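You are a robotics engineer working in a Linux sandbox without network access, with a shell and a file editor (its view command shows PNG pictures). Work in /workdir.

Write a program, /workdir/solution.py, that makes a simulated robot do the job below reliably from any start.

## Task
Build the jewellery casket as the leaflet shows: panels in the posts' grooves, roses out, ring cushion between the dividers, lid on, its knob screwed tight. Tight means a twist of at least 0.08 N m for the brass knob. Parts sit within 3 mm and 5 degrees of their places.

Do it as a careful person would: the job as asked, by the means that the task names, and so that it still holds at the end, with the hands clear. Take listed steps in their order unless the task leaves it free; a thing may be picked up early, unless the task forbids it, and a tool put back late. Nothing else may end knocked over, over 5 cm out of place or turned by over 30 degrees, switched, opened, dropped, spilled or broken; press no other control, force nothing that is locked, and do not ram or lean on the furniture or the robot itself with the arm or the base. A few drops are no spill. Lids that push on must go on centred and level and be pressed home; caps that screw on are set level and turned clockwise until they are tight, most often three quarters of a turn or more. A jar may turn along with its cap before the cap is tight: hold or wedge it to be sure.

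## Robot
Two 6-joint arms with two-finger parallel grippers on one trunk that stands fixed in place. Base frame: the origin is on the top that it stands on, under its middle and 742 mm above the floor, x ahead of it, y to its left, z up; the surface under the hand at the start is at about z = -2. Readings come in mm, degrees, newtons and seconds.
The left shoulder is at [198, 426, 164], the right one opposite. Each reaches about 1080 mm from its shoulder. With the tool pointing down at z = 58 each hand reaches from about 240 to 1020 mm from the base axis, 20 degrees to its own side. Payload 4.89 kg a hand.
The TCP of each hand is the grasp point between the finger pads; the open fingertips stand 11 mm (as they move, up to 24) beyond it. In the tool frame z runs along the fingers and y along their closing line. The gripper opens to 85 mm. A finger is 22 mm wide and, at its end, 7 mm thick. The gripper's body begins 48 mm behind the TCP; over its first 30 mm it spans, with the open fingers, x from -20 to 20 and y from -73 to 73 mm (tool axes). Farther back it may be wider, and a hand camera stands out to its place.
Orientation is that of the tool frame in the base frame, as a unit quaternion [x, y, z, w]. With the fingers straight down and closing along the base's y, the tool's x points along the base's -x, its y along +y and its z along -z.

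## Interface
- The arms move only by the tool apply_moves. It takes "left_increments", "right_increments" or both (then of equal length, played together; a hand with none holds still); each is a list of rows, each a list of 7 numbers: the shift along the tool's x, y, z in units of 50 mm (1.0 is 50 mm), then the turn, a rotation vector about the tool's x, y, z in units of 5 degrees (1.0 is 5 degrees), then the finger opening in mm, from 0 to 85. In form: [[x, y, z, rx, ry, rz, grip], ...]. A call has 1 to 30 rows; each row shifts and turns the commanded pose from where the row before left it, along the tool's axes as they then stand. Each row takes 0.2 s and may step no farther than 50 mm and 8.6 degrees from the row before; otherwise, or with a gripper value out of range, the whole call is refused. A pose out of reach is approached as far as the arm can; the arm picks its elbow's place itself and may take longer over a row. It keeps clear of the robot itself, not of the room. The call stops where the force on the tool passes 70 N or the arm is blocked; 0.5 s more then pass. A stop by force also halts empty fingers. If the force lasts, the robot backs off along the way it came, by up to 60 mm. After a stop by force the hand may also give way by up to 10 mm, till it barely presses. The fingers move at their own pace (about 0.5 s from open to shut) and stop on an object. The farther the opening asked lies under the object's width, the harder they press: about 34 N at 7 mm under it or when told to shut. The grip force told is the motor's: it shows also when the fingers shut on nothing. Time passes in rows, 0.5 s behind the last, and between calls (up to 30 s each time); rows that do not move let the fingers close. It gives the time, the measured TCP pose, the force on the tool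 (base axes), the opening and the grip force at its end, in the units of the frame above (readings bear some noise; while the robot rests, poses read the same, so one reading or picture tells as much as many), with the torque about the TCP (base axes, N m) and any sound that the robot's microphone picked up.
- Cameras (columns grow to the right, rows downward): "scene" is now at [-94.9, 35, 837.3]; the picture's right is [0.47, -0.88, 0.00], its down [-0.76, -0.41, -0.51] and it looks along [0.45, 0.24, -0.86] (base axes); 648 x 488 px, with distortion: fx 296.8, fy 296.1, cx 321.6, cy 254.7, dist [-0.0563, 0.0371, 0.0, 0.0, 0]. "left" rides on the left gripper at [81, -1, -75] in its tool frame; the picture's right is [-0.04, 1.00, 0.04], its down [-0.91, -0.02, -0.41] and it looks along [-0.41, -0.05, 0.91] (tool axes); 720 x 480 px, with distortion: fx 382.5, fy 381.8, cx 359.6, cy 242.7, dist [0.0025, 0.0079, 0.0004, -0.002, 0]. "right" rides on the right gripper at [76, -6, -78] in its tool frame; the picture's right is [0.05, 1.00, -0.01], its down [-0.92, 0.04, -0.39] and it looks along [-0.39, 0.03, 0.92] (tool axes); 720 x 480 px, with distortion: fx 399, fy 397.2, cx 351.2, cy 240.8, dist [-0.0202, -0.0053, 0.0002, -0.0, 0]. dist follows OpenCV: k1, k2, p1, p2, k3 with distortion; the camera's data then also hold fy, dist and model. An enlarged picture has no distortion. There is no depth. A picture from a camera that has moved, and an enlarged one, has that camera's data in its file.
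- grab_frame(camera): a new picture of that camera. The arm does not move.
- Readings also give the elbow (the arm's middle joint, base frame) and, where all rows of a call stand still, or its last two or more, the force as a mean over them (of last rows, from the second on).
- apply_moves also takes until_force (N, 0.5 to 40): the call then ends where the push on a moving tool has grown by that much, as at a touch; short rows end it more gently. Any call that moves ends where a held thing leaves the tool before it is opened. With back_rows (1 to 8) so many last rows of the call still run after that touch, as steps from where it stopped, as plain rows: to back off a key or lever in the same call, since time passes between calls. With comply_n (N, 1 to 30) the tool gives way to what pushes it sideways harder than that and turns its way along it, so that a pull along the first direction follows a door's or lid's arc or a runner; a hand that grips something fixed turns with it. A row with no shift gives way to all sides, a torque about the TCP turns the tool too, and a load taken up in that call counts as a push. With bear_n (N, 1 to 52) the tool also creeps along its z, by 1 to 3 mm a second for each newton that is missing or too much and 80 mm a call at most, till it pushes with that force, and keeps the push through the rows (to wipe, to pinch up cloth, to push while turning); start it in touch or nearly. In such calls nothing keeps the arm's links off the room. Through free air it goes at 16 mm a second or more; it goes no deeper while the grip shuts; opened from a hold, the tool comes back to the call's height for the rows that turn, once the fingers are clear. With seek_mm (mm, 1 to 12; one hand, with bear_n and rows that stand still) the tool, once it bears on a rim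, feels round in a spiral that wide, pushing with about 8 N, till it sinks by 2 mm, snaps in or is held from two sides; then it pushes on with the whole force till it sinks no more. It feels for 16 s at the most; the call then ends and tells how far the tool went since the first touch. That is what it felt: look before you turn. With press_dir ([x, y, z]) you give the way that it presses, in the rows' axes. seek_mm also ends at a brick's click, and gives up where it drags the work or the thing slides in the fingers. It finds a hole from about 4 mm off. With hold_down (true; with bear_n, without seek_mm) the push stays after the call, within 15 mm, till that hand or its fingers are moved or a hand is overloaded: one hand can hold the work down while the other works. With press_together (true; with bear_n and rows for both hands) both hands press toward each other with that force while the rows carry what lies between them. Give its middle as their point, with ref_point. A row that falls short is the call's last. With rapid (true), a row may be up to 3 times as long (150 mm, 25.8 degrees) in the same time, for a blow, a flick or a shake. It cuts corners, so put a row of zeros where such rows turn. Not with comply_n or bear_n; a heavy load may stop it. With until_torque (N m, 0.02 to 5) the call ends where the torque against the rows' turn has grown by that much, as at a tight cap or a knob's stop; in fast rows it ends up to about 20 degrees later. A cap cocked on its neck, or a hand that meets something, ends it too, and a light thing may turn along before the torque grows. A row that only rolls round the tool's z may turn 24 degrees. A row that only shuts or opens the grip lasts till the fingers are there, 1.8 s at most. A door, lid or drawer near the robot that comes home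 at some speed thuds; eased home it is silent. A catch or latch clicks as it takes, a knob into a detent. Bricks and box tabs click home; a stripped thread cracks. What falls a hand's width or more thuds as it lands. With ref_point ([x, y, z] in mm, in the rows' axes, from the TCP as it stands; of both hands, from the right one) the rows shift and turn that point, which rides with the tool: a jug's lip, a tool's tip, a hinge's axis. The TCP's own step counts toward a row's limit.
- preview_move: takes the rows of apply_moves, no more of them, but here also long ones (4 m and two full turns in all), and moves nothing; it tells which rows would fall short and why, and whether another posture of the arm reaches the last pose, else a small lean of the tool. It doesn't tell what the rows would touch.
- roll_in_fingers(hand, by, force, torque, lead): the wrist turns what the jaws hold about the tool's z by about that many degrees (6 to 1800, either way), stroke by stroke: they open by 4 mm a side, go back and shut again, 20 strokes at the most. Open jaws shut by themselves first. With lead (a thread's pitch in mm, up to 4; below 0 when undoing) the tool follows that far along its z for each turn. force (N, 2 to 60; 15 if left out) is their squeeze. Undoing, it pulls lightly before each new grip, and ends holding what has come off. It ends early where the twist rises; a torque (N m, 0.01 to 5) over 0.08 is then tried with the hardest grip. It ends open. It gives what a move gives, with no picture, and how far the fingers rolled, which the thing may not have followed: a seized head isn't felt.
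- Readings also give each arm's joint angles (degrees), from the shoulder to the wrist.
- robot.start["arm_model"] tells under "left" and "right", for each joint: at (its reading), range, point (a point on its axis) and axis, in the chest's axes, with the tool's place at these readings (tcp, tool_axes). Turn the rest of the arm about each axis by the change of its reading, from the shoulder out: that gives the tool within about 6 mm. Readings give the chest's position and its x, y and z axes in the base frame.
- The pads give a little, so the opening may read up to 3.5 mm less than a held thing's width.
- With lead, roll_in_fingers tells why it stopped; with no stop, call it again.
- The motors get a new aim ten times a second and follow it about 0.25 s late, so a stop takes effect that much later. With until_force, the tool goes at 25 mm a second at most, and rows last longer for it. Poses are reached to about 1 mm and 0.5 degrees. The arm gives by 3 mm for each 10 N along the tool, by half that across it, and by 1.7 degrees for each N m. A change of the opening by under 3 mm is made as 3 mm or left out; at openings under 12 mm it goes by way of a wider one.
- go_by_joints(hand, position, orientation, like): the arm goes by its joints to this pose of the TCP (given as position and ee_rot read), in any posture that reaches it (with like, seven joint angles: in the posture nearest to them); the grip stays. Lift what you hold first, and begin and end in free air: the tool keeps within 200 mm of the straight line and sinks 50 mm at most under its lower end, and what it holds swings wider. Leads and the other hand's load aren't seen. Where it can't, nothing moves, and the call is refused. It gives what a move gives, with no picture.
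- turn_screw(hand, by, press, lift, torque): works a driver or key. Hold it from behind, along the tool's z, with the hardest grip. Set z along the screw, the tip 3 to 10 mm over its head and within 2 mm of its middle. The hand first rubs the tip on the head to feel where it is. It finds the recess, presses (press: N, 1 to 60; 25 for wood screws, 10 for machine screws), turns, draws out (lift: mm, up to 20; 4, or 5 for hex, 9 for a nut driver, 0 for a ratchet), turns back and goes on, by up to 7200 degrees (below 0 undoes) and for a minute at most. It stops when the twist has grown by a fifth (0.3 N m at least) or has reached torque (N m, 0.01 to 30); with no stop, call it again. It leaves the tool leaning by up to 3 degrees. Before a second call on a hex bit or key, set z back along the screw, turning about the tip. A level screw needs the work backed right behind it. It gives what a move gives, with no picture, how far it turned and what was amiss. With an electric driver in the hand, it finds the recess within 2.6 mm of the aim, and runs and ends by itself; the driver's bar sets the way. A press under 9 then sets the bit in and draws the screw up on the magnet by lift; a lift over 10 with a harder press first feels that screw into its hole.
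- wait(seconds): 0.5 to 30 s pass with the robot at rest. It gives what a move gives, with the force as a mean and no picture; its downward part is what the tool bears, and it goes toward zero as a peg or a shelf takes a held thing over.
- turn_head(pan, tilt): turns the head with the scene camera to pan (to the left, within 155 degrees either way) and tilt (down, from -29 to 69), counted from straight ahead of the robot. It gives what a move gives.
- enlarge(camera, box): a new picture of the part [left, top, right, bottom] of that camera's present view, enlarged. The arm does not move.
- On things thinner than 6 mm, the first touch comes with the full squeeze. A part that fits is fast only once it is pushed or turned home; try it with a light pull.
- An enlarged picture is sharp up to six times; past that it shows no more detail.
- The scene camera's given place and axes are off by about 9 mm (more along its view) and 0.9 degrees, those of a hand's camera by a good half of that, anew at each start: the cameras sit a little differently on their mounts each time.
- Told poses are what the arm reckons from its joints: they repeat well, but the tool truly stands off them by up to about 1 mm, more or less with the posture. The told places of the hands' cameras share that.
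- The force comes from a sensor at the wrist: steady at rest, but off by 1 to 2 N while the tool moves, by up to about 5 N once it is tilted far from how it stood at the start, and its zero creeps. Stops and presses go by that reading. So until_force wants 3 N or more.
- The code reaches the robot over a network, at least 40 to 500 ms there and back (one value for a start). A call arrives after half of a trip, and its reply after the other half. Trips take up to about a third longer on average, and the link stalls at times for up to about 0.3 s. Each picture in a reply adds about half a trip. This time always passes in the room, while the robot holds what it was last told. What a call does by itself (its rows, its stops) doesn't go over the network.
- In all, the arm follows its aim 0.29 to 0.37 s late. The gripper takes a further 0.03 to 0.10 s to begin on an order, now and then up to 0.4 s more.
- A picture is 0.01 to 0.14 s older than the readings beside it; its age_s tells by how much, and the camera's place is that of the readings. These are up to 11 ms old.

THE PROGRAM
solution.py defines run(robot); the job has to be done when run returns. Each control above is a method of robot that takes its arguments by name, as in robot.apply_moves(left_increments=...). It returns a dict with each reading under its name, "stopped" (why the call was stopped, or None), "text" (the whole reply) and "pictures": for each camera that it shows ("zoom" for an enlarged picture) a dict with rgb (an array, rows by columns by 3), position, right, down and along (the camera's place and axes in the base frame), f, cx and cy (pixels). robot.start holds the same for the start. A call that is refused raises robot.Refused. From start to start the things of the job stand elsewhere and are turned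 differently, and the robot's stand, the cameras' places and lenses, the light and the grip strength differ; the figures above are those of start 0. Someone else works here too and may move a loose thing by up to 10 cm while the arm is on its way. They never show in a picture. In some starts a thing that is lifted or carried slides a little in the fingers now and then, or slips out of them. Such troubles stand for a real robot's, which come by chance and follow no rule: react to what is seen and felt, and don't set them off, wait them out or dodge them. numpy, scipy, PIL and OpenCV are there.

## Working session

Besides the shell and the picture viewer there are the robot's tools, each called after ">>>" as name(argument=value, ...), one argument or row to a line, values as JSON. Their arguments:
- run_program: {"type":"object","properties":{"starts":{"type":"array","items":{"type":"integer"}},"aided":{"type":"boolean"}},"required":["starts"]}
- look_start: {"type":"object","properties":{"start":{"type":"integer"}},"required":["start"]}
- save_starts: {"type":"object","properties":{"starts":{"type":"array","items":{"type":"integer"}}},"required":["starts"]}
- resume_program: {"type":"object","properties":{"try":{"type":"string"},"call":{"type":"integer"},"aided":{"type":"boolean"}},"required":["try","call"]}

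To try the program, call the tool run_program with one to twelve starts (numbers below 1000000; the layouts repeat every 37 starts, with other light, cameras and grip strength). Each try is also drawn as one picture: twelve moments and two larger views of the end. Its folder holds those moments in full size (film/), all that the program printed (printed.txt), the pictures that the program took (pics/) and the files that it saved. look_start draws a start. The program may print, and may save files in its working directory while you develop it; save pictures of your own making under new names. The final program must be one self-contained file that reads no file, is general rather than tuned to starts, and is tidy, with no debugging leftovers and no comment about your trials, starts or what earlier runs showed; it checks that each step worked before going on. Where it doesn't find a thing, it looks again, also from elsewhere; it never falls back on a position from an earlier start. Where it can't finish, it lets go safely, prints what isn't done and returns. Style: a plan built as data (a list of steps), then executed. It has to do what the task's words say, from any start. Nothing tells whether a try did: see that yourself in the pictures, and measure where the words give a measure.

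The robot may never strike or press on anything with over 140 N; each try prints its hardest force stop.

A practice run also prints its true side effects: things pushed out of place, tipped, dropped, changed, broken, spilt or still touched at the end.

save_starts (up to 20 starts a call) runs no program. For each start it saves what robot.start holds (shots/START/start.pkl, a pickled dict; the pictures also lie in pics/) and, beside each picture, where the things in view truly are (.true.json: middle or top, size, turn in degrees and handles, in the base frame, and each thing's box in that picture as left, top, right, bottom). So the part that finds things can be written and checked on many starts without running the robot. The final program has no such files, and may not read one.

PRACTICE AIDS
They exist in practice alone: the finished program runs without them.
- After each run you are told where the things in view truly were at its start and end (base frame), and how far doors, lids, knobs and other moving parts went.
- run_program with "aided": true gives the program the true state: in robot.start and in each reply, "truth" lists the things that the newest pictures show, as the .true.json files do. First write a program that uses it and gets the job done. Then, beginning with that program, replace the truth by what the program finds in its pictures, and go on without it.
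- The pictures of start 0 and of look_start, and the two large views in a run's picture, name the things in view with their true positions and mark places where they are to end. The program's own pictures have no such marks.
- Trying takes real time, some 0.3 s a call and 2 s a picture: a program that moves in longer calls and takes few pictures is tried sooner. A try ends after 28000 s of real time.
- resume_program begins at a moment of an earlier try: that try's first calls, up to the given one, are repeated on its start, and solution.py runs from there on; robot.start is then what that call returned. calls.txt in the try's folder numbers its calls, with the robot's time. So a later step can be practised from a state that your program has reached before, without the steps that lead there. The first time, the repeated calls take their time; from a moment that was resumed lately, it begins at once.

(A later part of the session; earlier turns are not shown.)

```bash
cd /workdir && cat src/70_builder.py | head -420
```

```text
# ---------------------------------------------------------------------------- the work

OVERVIEWS = ((30, 30, 135), (30, 30, 180), (0, -80, 100), (130, 130, 135), (150, -100, 160))
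CALIBRATION_VIEWS = (    # yaw, pitch and roll of the tool, distance, and the aim point on the lid
    (0, 0, 0, 290, 0, 0), (0, 12, 0, 300, -115, 0), (0, 12, 0, 300, 90, -50), (0, 0, 0, 190, 0, 0),
    (0, 24, 0, 230, 0, 0), (0, -15, 0, 240, 0, 0), (0, 10, 22, 235, 0, 0), (0, 10, -22, 235, 0, 0),
    (-60, 0, 0, 225, 0, 0), (-120, 0, 0, 250, 0, 0), (60, 0, 0, 225, 0, 0), (120, 0, 0, 250, 0, 0))
SURVEY_VIEWS = (    # places over the board from which the camera looks straight down
    [(220, y) for y in (60, -40, -130)] + [(80, y) for y in (-130, -40, 60)]
    + [(-80, y) for y in (60, -40, -150)] + [(-225, y) for y in range(-160, 91, 50)])
PECKS = 14
TIGHT, PITCH = 0.14, 0.8    # the knob's torque in N m, and its thread
STROKE, SPELLS = 260, 18    # the knob is turned in spells of so many degrees
MEETING = np.array([480.0, 0.0, 300.0])    # where one hand passes a part to the other
SLIDE = 8.0    # how far a part may have slid out of the fingers unseen


class Builder:
    """Does the plan's steps with the left arm; the right one only helps to stand up fallen parts."""

    def __init__(self, robot):
        self.robot = robot
        self.left, self.right = Arm(robot, "left"), Arm(robot, "right")
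        self.arm = self.left    # the arm at work
        self.troubles = 0
        self.bench = None
        self.held = None    # the part in the fingers
        self.hold = None    # its pose in the tool's frame
        self.grasp = None   # how it was taken
        self.origin = None  # where it was taken from

    # -- moving about

    def way_to(self, goal):
        """A path up, across and down to the goal, as low as is safe; None if there is none."""
        arm, bench = self.arm, self.bench
        points = hand_points(round(max(arm.opening, arm.asked)))
        if self.held:
            skin = self.held.at(self.hold).hull().skin(8)
            points = np.vstack([points, skin, skin + SLIDE * Z])
        obstacles = []
        if bench:
            obstacles = [part.hull() for part in bench.parts(self.held)] + bench.fittings + bench.surroundings
        step, twist = (20.0, 4.0) if self.held else (40.0, 8.0)
        for height in max(arm.aim[2, 3], goal[2, 3]) + np.arange(0, 200, 15):
            start, end = (raised(pose, height - pose[2, 3]) for pose in (arm.aim, goal))
            if all(clearance(carry(pose, points), obstacles) > 9 for pose in [start] + arm.arc(start, end, 14.0, 7.0)):
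                path = line(arm.aim, start, step) + arm.arc(start, end, step, twist) + line(end, goal, step)
                if arm.can_follow(path):
                    return path
        return None

    def travel(self, goal):
        if not (path := self.way_to(goal)):
            raise Trouble("the hand finds no free way")
        self.arm.fly(path)

    def look_at(self, point, yaw, distance, pitch=0.0, roll=0.0):
        """A picture of the point from about this side and distance."""
        arm = self.arm
        tool = pointing_down((0, 0, 0), yaw) @ turn(Y, pitch) @ turn(X, roll)
        outward = unit(np.cross(Z, point - arm.shoulder))
        obstacles = self.bench.boxes() + self.bench.surroundings if self.bench else []
        for farther, lean, swing in itertools.product((0, 50, 100), (0, 10, 20), (0, 25, -25)):
            leaning = turn(outward, lean) @ turn(Z, swing) @ tool
            pose = shift(*point - carry(leaning @ arm.lens.mount, Z * (distance + farther))) @ leaning
            free = arm.reaches(pose) and clearance(carry(pose, hand_points(round(arm.asked))), obstacles) > 12
            if free and (path := self.way_to(pose)):
                arm.fly(path)
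                return arm.look()
        raise Trouble("the camera cannot be brought there")

    def close_up(self, view, part):
        return self.arm.zoom(view, part.hull().grown(3.0).corners())

    # -- getting to know the bench

    def park_right_arm(self):
        self.arm = self.left
        self.right.park()

    def find_bench(self):
        """Finds the work board and the plinth on it, unless they are known."""
        if self.bench:
            return
        board, lid = self.overview()
        self.bench = Bench(board, lid.shape.scale)
        self.bench.loose = [lid]
        try:
            lid = self.calibrate_camera(lid)
            board = self.locate_plinth(raised(board, (lid.pose - board)[2, 3] - LID_REST + 2), lid.shape.scale)
        finally:
            self.bench = None
        self.bench = Bench(board, lid.shape.scale)

    def overview(self):
        """Roughly, the plinth's pose and the lid, seen from high above where the head faces."""
        arm, head = self.arm, self.robot.start["pictures"]["scene"]
        gaze = np.array(head["position"]) - np.multiply(head["along"], head["position"][2] / head["along"][2])
        arm.asked, scale = 0.0, 0.97
        for x, y, yaw in np.roll(OVERVIEWS, -self.troubles, 0):
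            middle = find_board(self.look_at(gaze + (x, y, 0), yaw, 560, pitch=24))
            if middle is None:
                continue
            if carry(inverse(middle), arm.shoulder)[1] > 0:
                middle = middle @ turn(Z, 180)
            views = [self.look_at(carry(middle, (x, 130, 0)), heading(-middle[:3, 1]), 480, 24) for x in (0, 120)]
            plinth = find_plinth(Chart(middle, (380, 330), 2.0), views, scale)
            if plinth is None:
                continue
            known = Part("plinth", shape_of("plinth", scale), plinth).boxes()
            lid = find_lid(Chart(raised(plinth, LID_REST), (820, 480), 3.0), views, scale, known)
            if lid is not None:
                log("board", P(plinth), P(lid))  #DEV
                return plinth, Part("lid", shape_of("lid", scale), lid)
        raise Trouble("the plinth and the lid are not to be seen")

    def calibrate_camera(self, lid):
        """Finds the camera's true place on the hand from the lid's inlay; gives the lid in its true size."""
        board, sightings = self.bench.board, []
        for yaw, pitch, roll, distance, x, y in CALIBRATION_VIEWS:
            view = self.look_at(lid.top + board[:3, :2] @ (x, y), self.bench.front + yaw, distance, pitch, roll)
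            if sighting := sight_inlay(lid, view):
                sightings.append(sighting)
        if len(sightings) < len(CALIBRATION_VIEWS) - 2 - self.troubles:
            raise Trouble("the lid's inlay was lost from view")
        correction, pose, scale, errors = calibrate(lid, sightings)
        log("calibration", six_of(correction), P(pose), scale, errors)  #DEV
        if errors.mean() > 0.6 + self.troubles / 5:
            raise Trouble("the pictures of the lid do not agree")
        self.arm.lens.correction = correction
        return Part("lid", shape_of("lid", scale), pose)

    def locate_plinth(self, near, scale):
        views = [self.look_at(carry(near, DECK * Z), self.bench.front + yaw, 250, 10) for yaw in (70, 0, -70)]
        plinth = Part("plinth", shape_of("plinth", scale), find_plinth(Chart(near, (340, 300)), views, scale))
        if plinth.pose is None:
            raise Trouble("the plinth was lost from view")
        fits = [fit_edges(plinth.at(raised(plinth.pose, z)), views, (), (4, 4, 6, 0.02, 0.02, 3), (3.0, 1.5, 0.8, 0.4))
                for z in (-3, 0, 3)]
        fit = max(fits)
        log("plinth", P(fit.pose), [round(f.score, 2) for f in fits], fit.worst, fit.pose[2, 3] - near[2, 3])  #DEV
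        if fit.score < 0.4:
            raise Trouble("the plinth cannot be measured")
        return fit.pose

    def survey(self):
        """Looks the whole board over: first for the parts where they were, then for the missing ones."""
        bench, self.arm.asked = self.bench, 0.0
        aside = (0, 20, -20)[self.troubles % 3]
        views = [self.look_at(carry(bench.board, (x + aside, y + aside, 0)), bench.front, 280, 24)
                 for x, y in SURVEY_VIEWS]
        checkpoint(self, "survey", views)  #DEV
        bench.update(views)
        log("survey", [part.kind for part in bench.loose])  #DEV

    def measure(self, part, views, slack, windows=(2.5, 1.2, 0.6, 0.3), least=0.35):
        """The part's pose by these views."""
        fit = fit_edges(part, views, self.bench.boxes(part), slack, windows)
        log("measure", part.kind, "%.2f %.2f" % (fit.score, fit.worst), six_of(inverse(part.pose) @ fit.pose), P(fit.pose))  #DEV
        if fit.worst < least and fit.score < least + 0.3:
            raise Trouble(f"the {part.kind} is not where it was thought to be")
        return fit.pose

    # -- taking and leaving

    def reach_for(self, part, tool):
        if self.arm.feel(tool, 4.0, 2.5) and apart(self.arm.pose, tool)[0] > 2:
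            raise Trouble(f"the fingers met something on their way to the {part.kind}")

    def pick(self, part, grasp):
        arm = self.arm
        arm.asked, self.grasp = max(60.0, grasp.opening), grasp
        tool = part.pose @ grasp.pose
        yaw = heading(tool[:3, 0]) + (90 if arm.roll(tool) > 0 else -90)
        views = [self.close_up(self.look_at(part.middle, yaw, 200), part)]
        self.travel(backed(tool, 60))
        views.append(self.close_up(arm.look(), part))
        standing = part.tilt < 1.5 and abs(part.pose[2, 3] - self.bench.board[2, 3]) < 2
        if standing:
            part.pose = frame([*part.pose[:2, 3], self.bench.board[2, 3]], Z, part.pose[:3, 0])
        slack = (4, 4, 0.1, 0.1, 0.1, 8) if standing else ANY_WAY
        part.pose = self.measure(part, views, slack, least=0.1)
        part.pose = self.measure(part, views[1:], np.minimum(slack, 0.4), (0.8, 0.4, 0.3))
        tool = part.pose @ grasp.pose
        arm.asked = grasp.opening
        self.bench.missed.append(tool)
        arm.glide(backed(tool, 40), 10.0)
        arm.settle(backed(tool, 32), lambda pose: length((pose - backed(tool, 32))[:2, 3]) / 0.7)
        self.reach_for(part, tool)
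        self.bench.missed.pop()
        if not arm.clasp(grasp.width):
            raise Trouble(f"the fingers did not close on the {part.kind}")
        squared = six_of(inverse(arm.pose) @ tool) * (1, 0, 1, 0, 1, 0)
        self.origin = part.pose
        self.held, self.hold = part, motion(squared) @ inverse(grasp.pose)
        if arm.feel(raised(arm.pose, 16), 5.0, 1.5):
            self.work_loose()

    def work_loose(self):
        """Frees the held part from a holder in which it is wedged, by rocking it under a light pull."""
        arm, part = self.arm, self.held
        askew = wrapped(4 * heading((inverse(self.bench.board) @ part.pose)[:3, 0])) / 4
        if part.kind == "post" and not part.fallen and abs(askew) < 15:
            arm.twist(part.middle, -askew, 0.25)
            if not arm.feel(raised(arm.pose, 16), 5.0, 1.5):
                return
        rocking = [self.hold @ turn((1.5, 2.0, 0), side) @ inverse(self.hold) for side in (1, 1, 0, -1, -1, 0)]
        for _ in range(16):
            pull = raised(arm.pose, 2.8)
            arm.follow([pull @ rock for rock in 2 * rocking] + [pull] * 2)
            log("rocked", (arm.pose @ self.hold - self.origin)[:3, 3], arm.force)  #DEV
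            if not arm.feel(raised(arm.pose, 16), 5.0, 1.5):
                raise Trouble(f"the {part.kind} was wedged and has to be gripped anew")
        self.let_go()
        raise Trouble(f"the {part.kind} is stuck")

    def check_hold(self, slack, windows):
        """Measures how the part lies in the fingers."""
        part, view = self.held, self.arm.look()
        part.pose = trued(view.tool @ self.hold)
        views = [view if part.kind == "lid" else self.close_up(view, part)]
        part.pose = self.measure(part, views, slack, windows, 0.5 if part.kind in BOARDS + ("post",) else 0.2)
        self.hold = trued(inverse(view.tool) @ part.pose)
        log("hold", six_of(self.hold @ self.grasp.pose))  #DEV

    def set_down(self, goal):
        arm, tool = self.arm, goal @ inverse(self.hold)
        self.travel(raised(tool, 25))
        if not arm.feel(raised(tool, 10), 4.0, 2.5) and not arm.feel(raised(tool, -8), 3.5, 0.7):
            raise Trouble(f"nothing bears the {self.held.kind}")
        self.held.pose = goal
        self.let_go()

    def put_aside(self, move):
        """Puts a part on a free spot of the board, where it can be gripped anew."""
        log("ASIDE", move.part.kind, P(move.part.pose), "pitch", move.grasp.pitch, "cost %.1f" % move.cost, P(move.goal))  #DEV
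        self.pick(move.part, move.grasp)
        self.set_down(move.goal)

    def hand_over(self, part, grasp):
        """Holds a part that lay flat upright in the air, where the right hand takes it from above
        and stands it on the board. Tells whether there is a way to do so with this grasp."""
        giver, taker, bench = self.left, self.right, self.bench
        outward = heading(MEETING - giver.shoulder) - heading(grasp.pose[:3, 2])
        shown = part.at(shift(*MEETING) @ turn(Z, outward))
        hand = [box.grown(1.0).moved(shown.pose @ grasp.pose) for box in HAND_BOXES + finger_boxes(grasp.opening)]
        move = best_of(taker, bench.moves_aside(taker, shown, bench.picks(taker, shown, hand)))
        if not move or not giver.reaches(shown.pose @ grasp.pose):
            return False
        log("HAND OVER", part.kind, P(part.pose), six_of(grasp.pose), six_of(move.grasp.pose), P(move.goal))  #DEV
        self.pick(part, grasp)
        self.travel(shown.pose @ inverse(self.hold))
        tool, taker.asked = shown.pose @ move.grasp.pose, move.grasp.opening
        taker.fly(taker.arc(taker.aim, raised(tool, 100), 40.0, 8.0))
        taker.glide(raised(tool, 35), 10.0)
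        if taker.feel(tool, 4.0, 2.5) or not taker.clasp(move.grasp.width):
            taker.grip(move.grasp.opening)
            taker.park()
            raise Trouble(f"the right hand did not get the {part.kind}")
        giver.grip(grasp.opening)
        self.arm, self.grasp, self.hold, self.origin = taker, move.grasp, inverse(move.grasp.pose), move.goal
        giver.glide(giver.aim @ shift(z=-60), 10.0)
        giver.park()
        self.set_down(move.goal)
        self.park_right_arm()
        return True

    def rescue(self, part):
        """Stands a fallen part up, or lays it out for that; tells whether there is a way to."""
        arm, bench = self.arm, self.bench
        checkpoint(self, "rescue " + part.kind)  #DEV
        if part.kind in ("post", "knob"):
            move = bench.way_up(arm, part)
        else:
            grasps = bench.picks(arm, part)
            move = best_of(arm, bench.moves_aside(arm, part, grasps))
            if grasps and not move:
                arm.park()
                return any(self.hand_over(part, grasp) for grasp in grasps[:8] if arm.can_reach(part.pose @ grasp.pose))
        if move:
            self.put_aside(move)
        return bool(move)

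    def stand_up(self):
        """Stands up the parts that lie or lean, the uppermost first, as far as there is room to."""
        bench = self.bench
        for _ in bench.seats:
            fallen = sorted((part for part in bench.loose if part.fallen), key=lambda part: -part.middle[2])
            if not (part := next(filter(self.rescue, fallen), None)):
                return
            bench.forget(part)
            self.survey()

    def let_go(self):
        arm = self.arm
        arm.grip(max(self.grasp.width + 9, arm.opening))
        log("opened", arm.opening, arm.force)  #DEV
        self.held = self.grasp = None
        arm.rise(45, 8.0)

    # -- putting in

    def sight_seat(self, move):
        """Measures the seat's guides with the hand turned as it will be with the part."""
        arm, bench, part = self.arm, self.bench, move.part
        guides = list(dict.fromkeys(guide for _, _, guide, _ in bench.contacts(move)))
        views = {guide: [] for guide in guides}
        tool = raised(move.goal @ move.grasp.pose, 110 if part.kind == "lid" else JOINTS[part.kind].above)
        arm.asked = WIDE_OPEN
        for back in (0, 70):
            self.travel(shift(*-back * unit(tool[:2, 0])) @ tool)
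            view = arm.look()
            for guide in guides:
                if guide is bench.plinth:
                    views[guide] += [view, self.close_up(view, part.at(move.goal))]
                elif len(outline(guide, view, bench.boxes(guide))[0]) > 25:
                    views[guide].append(self.close_up(view, guide) if guide.kind == "post" else view)
        if bench.plinth in guides:
            bench.move_casket(self.measure(bench.plinth, views.pop(bench.plinth), LEVEL, (1.5, 0.8, 0.4), 0.25))
        for guide in filter(views.get, views):
            guide.pose = self.measure(guide, views[guide], SEATED, (1.5, 0.8, 0.4, 0.3), 0.25)
        move.goal = bench.fitting_pose(move)

    def aim_part(self, pose):
        """Brings the held part to rest closely over the spot of this pose."""
        part = self.held
        corners = np.c_[SQUARE * part.size[:2] / 2, np.zeros(4)]
        tolerance = np.maximum(0.55 * np.array(JOINTS[part.kind].play), 0.25)

        def miss(tool):
            return np.abs((carry(inverse(pose) @ tool @ self.hold, corners) - corners)[:, :2] / tolerance).max()

        self.arm.settle(pose @ inverse(self.hold), miss)

    def gauge(self, pose):
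        """Stands the held part on the flat at this pose, to feel how far it has slid in the fingers."""
        arm, tool = self.arm, pose @ inverse(self.hold)
        arm.glide(raised(tool, 15), 5.0)
        if not arm.feel(raised(tool, -4), 3.0, 0.7):
            raise Trouble(f"nothing bears the {self.held.kind}")
        slid = (arm.pose - tool)[2, 3] + 0.5
        log("gauge", slid)  #DEV
        if slid > 1.2 or self.held.kind == "knob":
            self.hold = inverse(tool) @ raised(pose, -slid)
        arm.rise(12, 6.0)

    def enter(self, goal):
        """Pecks at the seat's mouth till the part's foot is in; gives the goal as it was felt."""
        arm, part = self.arm, self.held
        joint, span = JOINTS[part.kind], part.size[0]
        entry = joint.entry * self.bench.scale
        ends = {"long panel": (1, -1), "short panel": (1, -1), "divider": (1,)}.get(part.kind, (0,))
        mouths = [Mouth(joint.play) for _ in ends]
        for _ in range(PECKS):
            first, last = mouths[0].best(), mouths[-1].best()
            felt = goal @ shift(*(first + last) / 2) @ turn(Z, np.degrees((first - last)[1] / span))
            tipped = raised(felt, entry) @ turn(Y, np.degrees(joint.lead / span))
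            self.aim_part(raised(tipped, joint.lead / 2 + 2.5))
            unloaded = arm.force[2]
            deep = raised(tipped, ends[-1] * joint.lead / 2 - 3.2) @ inverse(self.hold)
            stopped = arm.feel(deep, joint.touch, 0.4)
            if not stopped and arm.force[2] - unloaded > 1.8 and joint.lead:
                raise Trouble(f"the {part.kind} has turned in the fingers")
            feet = carry(inverse(raised(goal, entry)) @ arm.pose @ self.hold, np.outer(ends, X) * span / 2)
            log("PECK", first, last, stopped, *feet)  #DEV
            for mouth, foot in zip(mouths, feet):
                entered = foot[2] < (-1.6 if part.kind == "knob" else -2.0) or not stopped
                mouth.learn(foot[:2], entered)
                if not entered:
                    break
            else:
                return felt
            arm.feel(raised(tipped, joint.lead / 2 + 2.5) @ inverse(self.hold), 10.0, 2.5)
        raise Trouble(f"the {part.kind} does not find its seat")

    def sink(self, pose, step):
        """Lowers the held part to this pose, past slight catches."""
        for force in (3.0, 3.5, 4.5, 6.0):
            if not self.arm.feel(pose @ inverse(self.hold), force, step):
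                return
        raise Trouble(f"the {self.held.kind} jams on its way down")

    def insert(self, move):
        arm, part = self.arm, move.part
        joint = JOINTS[part.kind]
        entry = joint.entry * self.bench.scale
        self.travel(raised(move.goal @ inverse(self.hold), joint.above))
        if part.kind in ("cushion", "lid"):
            self.check_hold((1, 1, 3, 0.4, 0.4, 0.5), (4.0, 2.0, 1.0, 0.5, 0.3))
        if joint.above > entry + 30:
            self.aim_part(raised(move.goal, joint.above))
            self.sink(raised(move.goal, entry + 15), 1.5)
        if part.kind not in ("cushion", "lid"):
            self.gauge(raised(move.goal, entry) @ shift(y=-4.5))
            slack = (1.5, 0.3, 0.05, 0.03, 0.05, 0.03) if part.kind in BOARDS else (1, 1, 0.1, 0.4, 0.4, 0.5)
            self.check_hold(slack, (1.5, 0.8, 0.4, 0.3))
        goal = part.pose = self.enter(move.goal)
        if part.kind == "knob":
            return
        if part.kind == "cushion":
            return self.sink(raised(goal, 9.5), 1.2)
        if part.kind in PANELS:
            self.sink(raised(goal, entry - 14), 1.0)
        if entry > 10:
            self.sink(raised(goal, 4), 2.0)
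        for force in (5.0, 7.0, 9.0):
            arm.feel(raised(goal, -4) @ inverse(self.hold), force, 0.8)
            left = (arm.pose @ self.hold - goal)[2, 3]
            log("home? left %.2f" % left, arm.opening)  #DEV
            if left < 2.0:
                return
        if left > min(entry / 2, SLIDE):
            raise Trouble(f"the {part.kind} does not go home")

    def press_home(self, part, force):
        """Presses on the middle of the part with the shut fingers."""
        arm = self.arm
        arm.grip(0)
        tool = frame(part.top + Z * tip_reach(0), -Z, arm.pose[:3, 0])
```

```bash
cd /workdir && sed -n 420,570p src/70_builder.py; cat src/40_finding.py
```

```text
        tool = frame(part.top + Z * tip_reach(0), -Z, arm.pose[:3, 0])
        home = self.bench.place_in(self.bench.seat_under(part), part.pose)
        self.travel(raised(tool, 35))
        arm.glide(raised(tool, 16), 10.0)
        arm.feel(raised(tool, (home - part.pose)[2, 3] - 3), force, 1.0)
        part.pose = raised(part.pose, (arm.pose - tool)[2, 3])
        log("pressed, left %.2f" % (arm.pose - tool)[2, 3])  #DEV
        arm.rise(45, 8.0)

    def look_over(self, part):
        """Measures the part from both sides where it has been left."""
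        self.arm.asked = WIDE_OPEN
        yaw = heading(self.arm.pose[:3, 0])
        views, close_ups = [], []
        for roll in (20, -20):
            views.append(self.look_at(part.middle, yaw, 210, 5, roll))
            close_ups.append(self.close_up(views[-1], part))
        part.pose = self.measure(part, close_ups, (3, 3, 1, 2, 1, 4), least=0.3)
        if part.kind not in ("lid", "knob"):
            self.bench.track(views, [self.bench.plinth.pose], (2.0, 1.0, 0.5))

    def install(self, kind):
        """Fills all the seats of this kind."""
        arm, bench = self.arm, self.bench
        while bench.free_seats(kind):
            checkpoint(self, kind)  #DEV
            parts = [part for part in bench.loose if part.kind == kind and not part.fallen]
            if not parts:
                raise Trouble(f"no {kind} stands ready")
            if part := next(filter(bench.seat_under, parts), None):
                self.travel(raised(arm.neutral(part.top, -Z), 70))
                self.look_over(part)
                if not bench.book(part):
                    self.press_home(part, 8.0)
                    self.look_over(part)
                if bench.book(part):
                    continue
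            move = bench.plan(arm, [part] if part else parts)
            log("MOVE", kind, P(move.part.pose), "pitch", move.grasp.pitch, "cost %.1f" % move.cost, P(move.goal), bool(move.seat))  #DEV
            if not move.seat:
                self.put_aside(move)
                continue
            self.sight_seat(move)
            self.pick(move.part, move.grasp)
            self.insert(move)
            if kind == "knob":
                move.part.pose, self.held = arm.pose @ self.hold, None
                arm.screw(STROKE, TIGHT, PITCH)
            self.let_go()
            if kind == "cushion":
                self.press_home(move.part, 4.0)
            self.look_over(move.part)
            if not bench.book(move.part):
                raise Trouble(f"the {kind} does not sit right")

    def tighten(self):
        """Screws the knob down, a few strokes at a time, and proves the torque by a slow last turn."""
        arm, (lid, knob) = self.arm, self.bench.placed("lid", "knob")
        self.grasp = next(grasps_of(knob))
        tool = arm.neutral(carry(knob.pose, self.grasp.pose[:3, 3]), -Z)
        gap = knob.pose[2, 3] - lid.top[2]
        arm.asked = self.grasp.opening
        self.travel(raised(tool, 45))
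        self.reach_for(knob, tool)
        for spell in range(1, SPELLS):
            if arm.screw(STROKE, TIGHT, PITCH):
                break
            arm.glide(raised(tool, -min(spell * PITCH * STROKE / 360, gap)))
        tight = arm.clasp(self.grasp.width) and arm.twist(arm.pose[:3, 3], -40, TIGHT)
        self.let_go()
        knob.pose = raised(knob.pose, -gap)
        self.look_over(knob)
        log("knob gap", gap, knob.pose[2, 3] - lid.top[2])  #DEV
        if not tight or knob.pose[2, 3] > lid.top[2] + 2:
            raise Trouble("the knob does not come tight")

    def free_hand(self):
        """Puts down what the hand still holds, and lifts the hand clear."""
        arm, bench, part = self.arm, self.bench, self.held
        if part and arm.clasp(self.grasp.width):
            try:
                caught = arm.feel(raised(arm.pose, JOINTS[part.kind].above), 6.0, 2.5)
                part.pose = arm.pose @ self.hold
                if not caught:
                    move = best_of(arm, bench.moves_aside(arm, part, [self.grasp]))
                    self.set_down(move.goal if move else self.origin)
            except Trouble:
                arm.feel(raised(arm.pose, bench.board[2, 3] - arm.pose[2, 3]), 3.0, 2.0)
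        if self.grasp:
            self.let_go()

    def withdraw(self):
        self.travel(self.arm.neutral(self.bench.middle[:3, 3] + 300 * Z, -Z))

    def has_filled(self, kind=None):
        return bool(kind and self.bench and not self.bench.free_seats(kind))

    def give_up(self):
        for action in (self.free_hand, self.withdraw) if self.bench else ():
            try:
                action()
            except (Trouble, ValueError, self.robot.Refused) as trouble:
                print(f"letting go: {trouble}")


PLAN = [
    ("free the hand", Builder.free_hand),
    ("park the right arm", Builder.park_right_arm),
    ("find the work board", Builder.find_bench),
    ("find the parts", Builder.survey),
    ("stand up what lies", Builder.stand_up),
    ("stand the posts in the plinth", Builder.install, "post"),
    ("slide the long panels into the grooves, roses out", Builder.install, "long panel"),
    ("slide the short panels into the grooves, roses out", Builder.install, "short panel"),
    ("stand the dividers in the lining", Builder.install, "divider"),
    ("lay the ring cushion between the dividers", Builder.install, "cushion"),
    ("put the lid on", Builder.install, "lid"),
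    ("start the knob on its stud", Builder.install, "knob"),
    ("screw the knob tight", Builder.tighten),
    ("take the hand clear", Builder.withdraw),
]
TRIES = 8


def run(robot):
    """Goes through the plan; after a trouble it begins anew, and what is done is passed over."""
    robot = Recorder(robot)  #DEV
    builder, tries, number = Builder(robot), [0] * len(PLAN), 0
    while number < len(PLAN):
        name, action, *arguments = PLAN[number]
        if skipped(builder, number, name): number += 1; continue  #DEV
        try:
            action(builder, *arguments)
            number += 1
        except (Trouble, ValueError, robot.Refused) as trouble:
            log("TROUBLE", trouble, _tb.format_exc() if isinstance(trouble, ValueError) else "")  #DEV
            print(f"{name}: {trouble}")
            builder.troubles += 1
            tries[number] += 1
            if tries[number] == TRIES:
                builder.give_up()
                print("Not done:", "; ".join(step[0] for step in PLAN[number:-1] if not builder.has_filled(*step[2:])))
                return
            number = 0
    print("The casket is built.")
# ---------------------------------------------------------------------------- finding things

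UPRIGHT = (4, 4, 1.5, 0.3, 0.3, 8)    # slack of a part that stands on the board
LEVEL = (2, 2, 0.05, 0.02, 0.02, 0.5)    # of the plinth
SEATED = (2, 2, 0.05, 0.1, 0.1, 3)       # of a part in its seat
ANY_WAY = (4, 4, 4, 8, 8, 8)


def ramp(values, low, high):
    return np.clip((values - low) / (high - low), 0, 1)


def reddish(tones):
    return ramp(tones[..., 1], 0.14, 0.34)


def deep_red(tones):
    return ramp(tones[..., 1], 0.28, 0.44)


def wooden(tones):
    return deep_red(tones) * ramp(tones[..., 2], -0.1, -0.22)


def blue_or_red(tones):
    return np.maximum(ramp(tones[..., 2] - tones[..., 1], -0.26, -0.14), deep_red(tones) / 2)


def unlike_board(tones):
    return ramp(length(tones * (0.25, 1, 1)), 0.14, 0.3)


def brassy(tones):
    return ramp(tones[..., 1], 0.08, 0.18) * ramp(tones[..., 2], -0.42, -0.58)


class Chart:
    """A level grid onto which pictures are laid, so that what lies at its height comes out sharp."""

    def __init__(self, pose, size, cell=1.0):
        self.cell = cell
        self.cells = tuple(int(side / cell) for side in size)
        self.pose = pose @ shift(-size[0] / 2, -size[1] / 2)

    def lay(self, view, image, z):
        """Lays an image that is rid of distortion onto the grid at height z."""
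        plane = (inverse(view.pose) @ self.pose @ shift(z=z))[:3, [0, 1, 3]] * (self.cell, self.cell, 1)
        return cv2.warpPerspective(image, view.matrix @ plane, self.cells,
                                   flags=cv2.INTER_LINEAR | cv2.WARP_INVERSE_MAP)

    def cut(self, views, colour, z, known=()):
        """How much of a colour the views agree on at height z, leaving out the known boxes."""
        total = 0
        for view in views:
            free = 1.0 - view.covered([box.grown(1.0) for box in view.fingers() + list(known)])
            image = np.dstack([colour(view.tones) * free, free]).astype(np.float32)
            total = total + self.lay(view, cv2.undistort(image, view.matrix, view.dist), z)
        return total[..., 0] / np.maximum(total[..., 1], min(len(views), 1.5))

    def spot(self, column, row, yaw=0.0):
        return self.pose @ shift(column * self.cell, row * self.cell) @ turn(Z, yaw)

    def matches(self, field, size, border, yaws, most=8):
        """The best places of a rectangle that is high in the field, with a low border."""
        radius = int((length(np.divide(size, 2) + border) + 1) / self.cell)
        x, y = np.meshgrid(*[np.arange(-radius, radius + 1) * self.cell] * 2)
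        best, best_yaw = np.full(field.shape, -9.0), np.zeros(field.shape)
        for yaw in yaws:
            c, s = turn(Z, yaw)[:2, 0]
            outside = np.maximum(np.abs(c * x + s * y) - size[0] / 2, np.abs(c * y - s * x) - size[1] / 2)
            inner = ramp(outside, self.cell / 2, -self.cell / 2)
            ring = ramp(outside - border, self.cell / 2, -self.cell / 2) - inner
            kernel = (inner / inner.sum() - ring / ring.sum()).astype(np.float32)
            score = cv2.filter2D(field, -1, kernel, borderType=cv2.BORDER_CONSTANT)
            best_yaw[score > best] = yaw
            best = np.maximum(best, score)
        found = []
        for _ in range(most):
            row, column = np.unravel_index(best.argmax(), best.shape)
            found.append((best[row, column], self.spot(column, row, best_yaw[row, column])))
            cv2.circle(best, (int(column), int(row)), int(12 / self.cell), -9.0, -1)
        return found


def find_board(view):
    """Roughly, the pose of the blue work board's middle, or None."""
    chart = Chart(shift(*view.eye[:2], BOARD_THICKNESS / 2), (1300, 1300), 8.0)
    score, pose = chart.matches(chart.cut([view], blue_or_red, 0), BOARD, 24, range(-90, 90, 2), 1)[0]
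    log("board match", score, P(pose))  #DEV
    return pose if score > 0.3 else None


def find_lid(chart, views, scale, known):
    """The lid's pose, by its pale inlay in red wood, or None. The chart lies at the lid's foot."""
    field = chart.cut(views, deep_red, SIZE["lid"][2] * scale, known)
    score, pose = chart.matches(-field, np.multiply(INLAY, scale), 9, range(0, 180, 3), 1)[0]
    log("lid match", score)  #DEV
    return pose if score > 0.35 else None


def find_plinth(chart, views, scale):
    """The plinth's pose, by the wood round its lining, or None. The chart lies at the plinth's foot."""
    field = chart.cut(views, wooden, (DECK + 3) * scale)
    size = np.multiply((PAD_EDGES[2], PAD_HALF_WIDTH), 2 * scale)
    score, pose = chart.matches(-field, size, 15, range(-90, 90, 2), 1)[0]
    log("plinth match", score)  #DEV
    return pose if score > 0.35 else None


def nearest(views, point, count=7):
    return sorted(views, key=lambda view: length(view.eye - point))[:count]


def colour_at(points, views, colour):
    """How much of the colour the views show at each of the points."""
    total, count = np.zeros((2, len(points)))
    for view in views:
        seen = view.shows(points)
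        columns, rows = np.round(view.project(points[seen])).astype(int).T
        total[seen] += colour(view.tones[rows, columns])
        count += seen
    return total / np.maximum(count, 1)


def top_colour(part, views, colour):
    """How much of the colour the views show on the part's top, in its poorest fifth."""
    size = part.size
    long_side = (X, Y)[int(size[1] > size[0])] * size * (0.5 if part.kind in ("post", "knob") else 0.95)
    points = carry(part.pose, np.linspace(-0.5, 0.5, 25)[:, None] * long_side + Z * (size[2] - 0.5))
    return colour_at(points, views, colour).reshape(5, 5).mean(1).min()


def rose_side(part, views, others):
    """Above zero if the panel's +y face is the one mottled with roses, and not the plain lining.

    One good view counts about one; what the sun bleaches counts nothing."""
    size, evidence = part.size, 0.0
    x, z = np.meshgrid(np.arange(10 - size[0] / 2, size[0] / 2 - 10), np.arange(12, size[2] - 12))
    for side, view in itertools.product((1, -1), views):
        points = carry(part.pose, np.dstack([x, np.full(x.shape, side * (size[1] / 2 + 0.2)), z]))
        colours, facing = view.colours(points), unit(view.eye - points) @ part.pose[:3, 1] * side > 0.2
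        seen = ndimage.minimum_filter(facing & view.shows(points, others) & (colours.max(-1) < 225), 5)
        if seen.mean() > 0.1:
            pink = tones_of(colours)[..., 1:].sum(-1) * seen
            fine, broad = (ndimage.gaussian_filter(pink, blur)[seen] / ndimage.gaussian_filter(1.0 * seen, blur)[seen]
                           for blur in (2.5, 7))
            evidence += side * ramp(seen.mean(), 0.1, 0.6) * np.clip(np.log(np.std(fine - broad) / 0.035), -1.3, 1.3)
    return evidence


def fit_any_turn(part, views, others, slack, windows=(2.0, 1.0, 0.5)):
    """Like fit_edges, but tries a post's grooves on all four sides."""
    fit = fit_edges(part, views, others, slack, windows)
    if part.kind != "post":
        return fit
    turned = [part.at(fit.pose @ turn(Z, yaw)) for yaw in (0, 90, 180, 270)]
    fits = [fit_edges(each, views, others, slack, windows[-2:]) for each in turned]
    log("grooves", [round(fit.score, 2) for fit in fits])  #DEV
    return max(fits)


def find_standing(chart, views, model, count, known):
    """Up to count parts like the model that stand upright on the chart."""
    kind, size = model.kind, model.size
    colour = brassy if kind == "knob" else reddish
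    yaws = {"post": range(0, 90, 6), "knob": [0]}.get(kind, range(0, 180, 2))
    field = chart.cut(views, colour, size[2] - (3.5 if kind in ("cushion", "knob") else 1.0), known)
    found = []
    for score, pose in chart.matches(field, size[:2] * (0.85 if kind == "knob" else 1), 4, yaws, 14):
        part = model.at(pose)
        if score < 0.15 or len(found) == count:
            break
        if any(other.hull().distance(part.middle) < 6 for other in found) or top_colour(part, views, colour) < 0.4:
            continue
        others = list(known) + [box for other in found for box in other.boxes()]
        fit = fit_any_turn(part, views, others, UPRIGHT)
        part.pose = fit.pose
        cover = top_colour(part, views, colour)
        log("standing", kind, "match %.2f fit %.2f cover %.2f" % (score, fit.score, cover), P(part.pose))  #DEV
        if fit.score > 0.5 and cover > 0.75:
            found.append(part)
    return found


# ---------------------------------------------------------------------------- calibration

def sight_inlay(lid, view):
    """The view, points of the inlay's rim on the unscaled lid, their pixels and the rim's normals
    there; None if the view does not show the inlay near where the lid is thought to be."""
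    chart = Chart(lid.pose, (300, 200), 1.5)
    field = -chart.cut([view], deep_red, lid.size[2])
    trials = [(*chart.matches(field, np.multiply(INLAY, scale), 6, range(-8, 9, 2), 1)[0], scale)
              for scale in lid.shape.scale * np.arange(0.85, 1.16, 0.03)]
    _, pose, scale = max(trials, key=lambda trial: trial[0])
    seen = Part("lid", shape_of("lid", scale), raised(pose, lid.size[2] - SIZE["lid"][2] * scale))
    seen.shape.edges = seen.shape.edges[seen.shape.edges[:, 16] == DARKER]
    fit = fit_edges(seen, [view], (), (8, 8, 12, 4, 4, 4), (3.0, 1.5, 0.8))
    log("inlay", scale, fit.score, P(fit.pose))  #DEV
    if fit.score < 0.75:
        return None
    lines = Profiles(seen.at(fit.pose), view, (), 1.0)
    offsets, strength = lines.peaks(np.zeros(lines.count), 0.5)
    clear = (strength > 0.2) & (np.abs(offsets) < max(0.5, lines.pixel))
    points, across = lines.points[clear], lines.across[clear]
    return (view, carry(inverse(fit.pose), points) / scale,
            view.project(points + across * offsets[clear, None]),
            unit(view.project(points + across) - view.project(points)))


def calibrate(lid, sightings):
    """The camera's correction, the lid's pose and the kit's scale that best explain the
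    sightings (view, points, pixels, normals), and each view's error in pixels."""
    def misses(x):
        pose = lid.pose @ motion(x[6:12])
        return [dot(view.project(carry(pose, points * x[12]), view.told @ motion(x[:6])) - pixels, normals)
                for view, points, pixels, normals in sightings]

    def residuals(x):
        return np.concatenate(misses(x) + [x[:3] / 6, x[3:6] / 0.6])

    x = least_squares(residuals, np.r_[np.zeros(12), lid.shape.scale], loss="soft_l1", x_scale="jac").x
    errors = np.array([np.sqrt(np.mean(miss ** 2)) for miss in misses(x)])
    return motion(x[:6]), lid.pose @ motion(x[6:12]), x[12], errors
```

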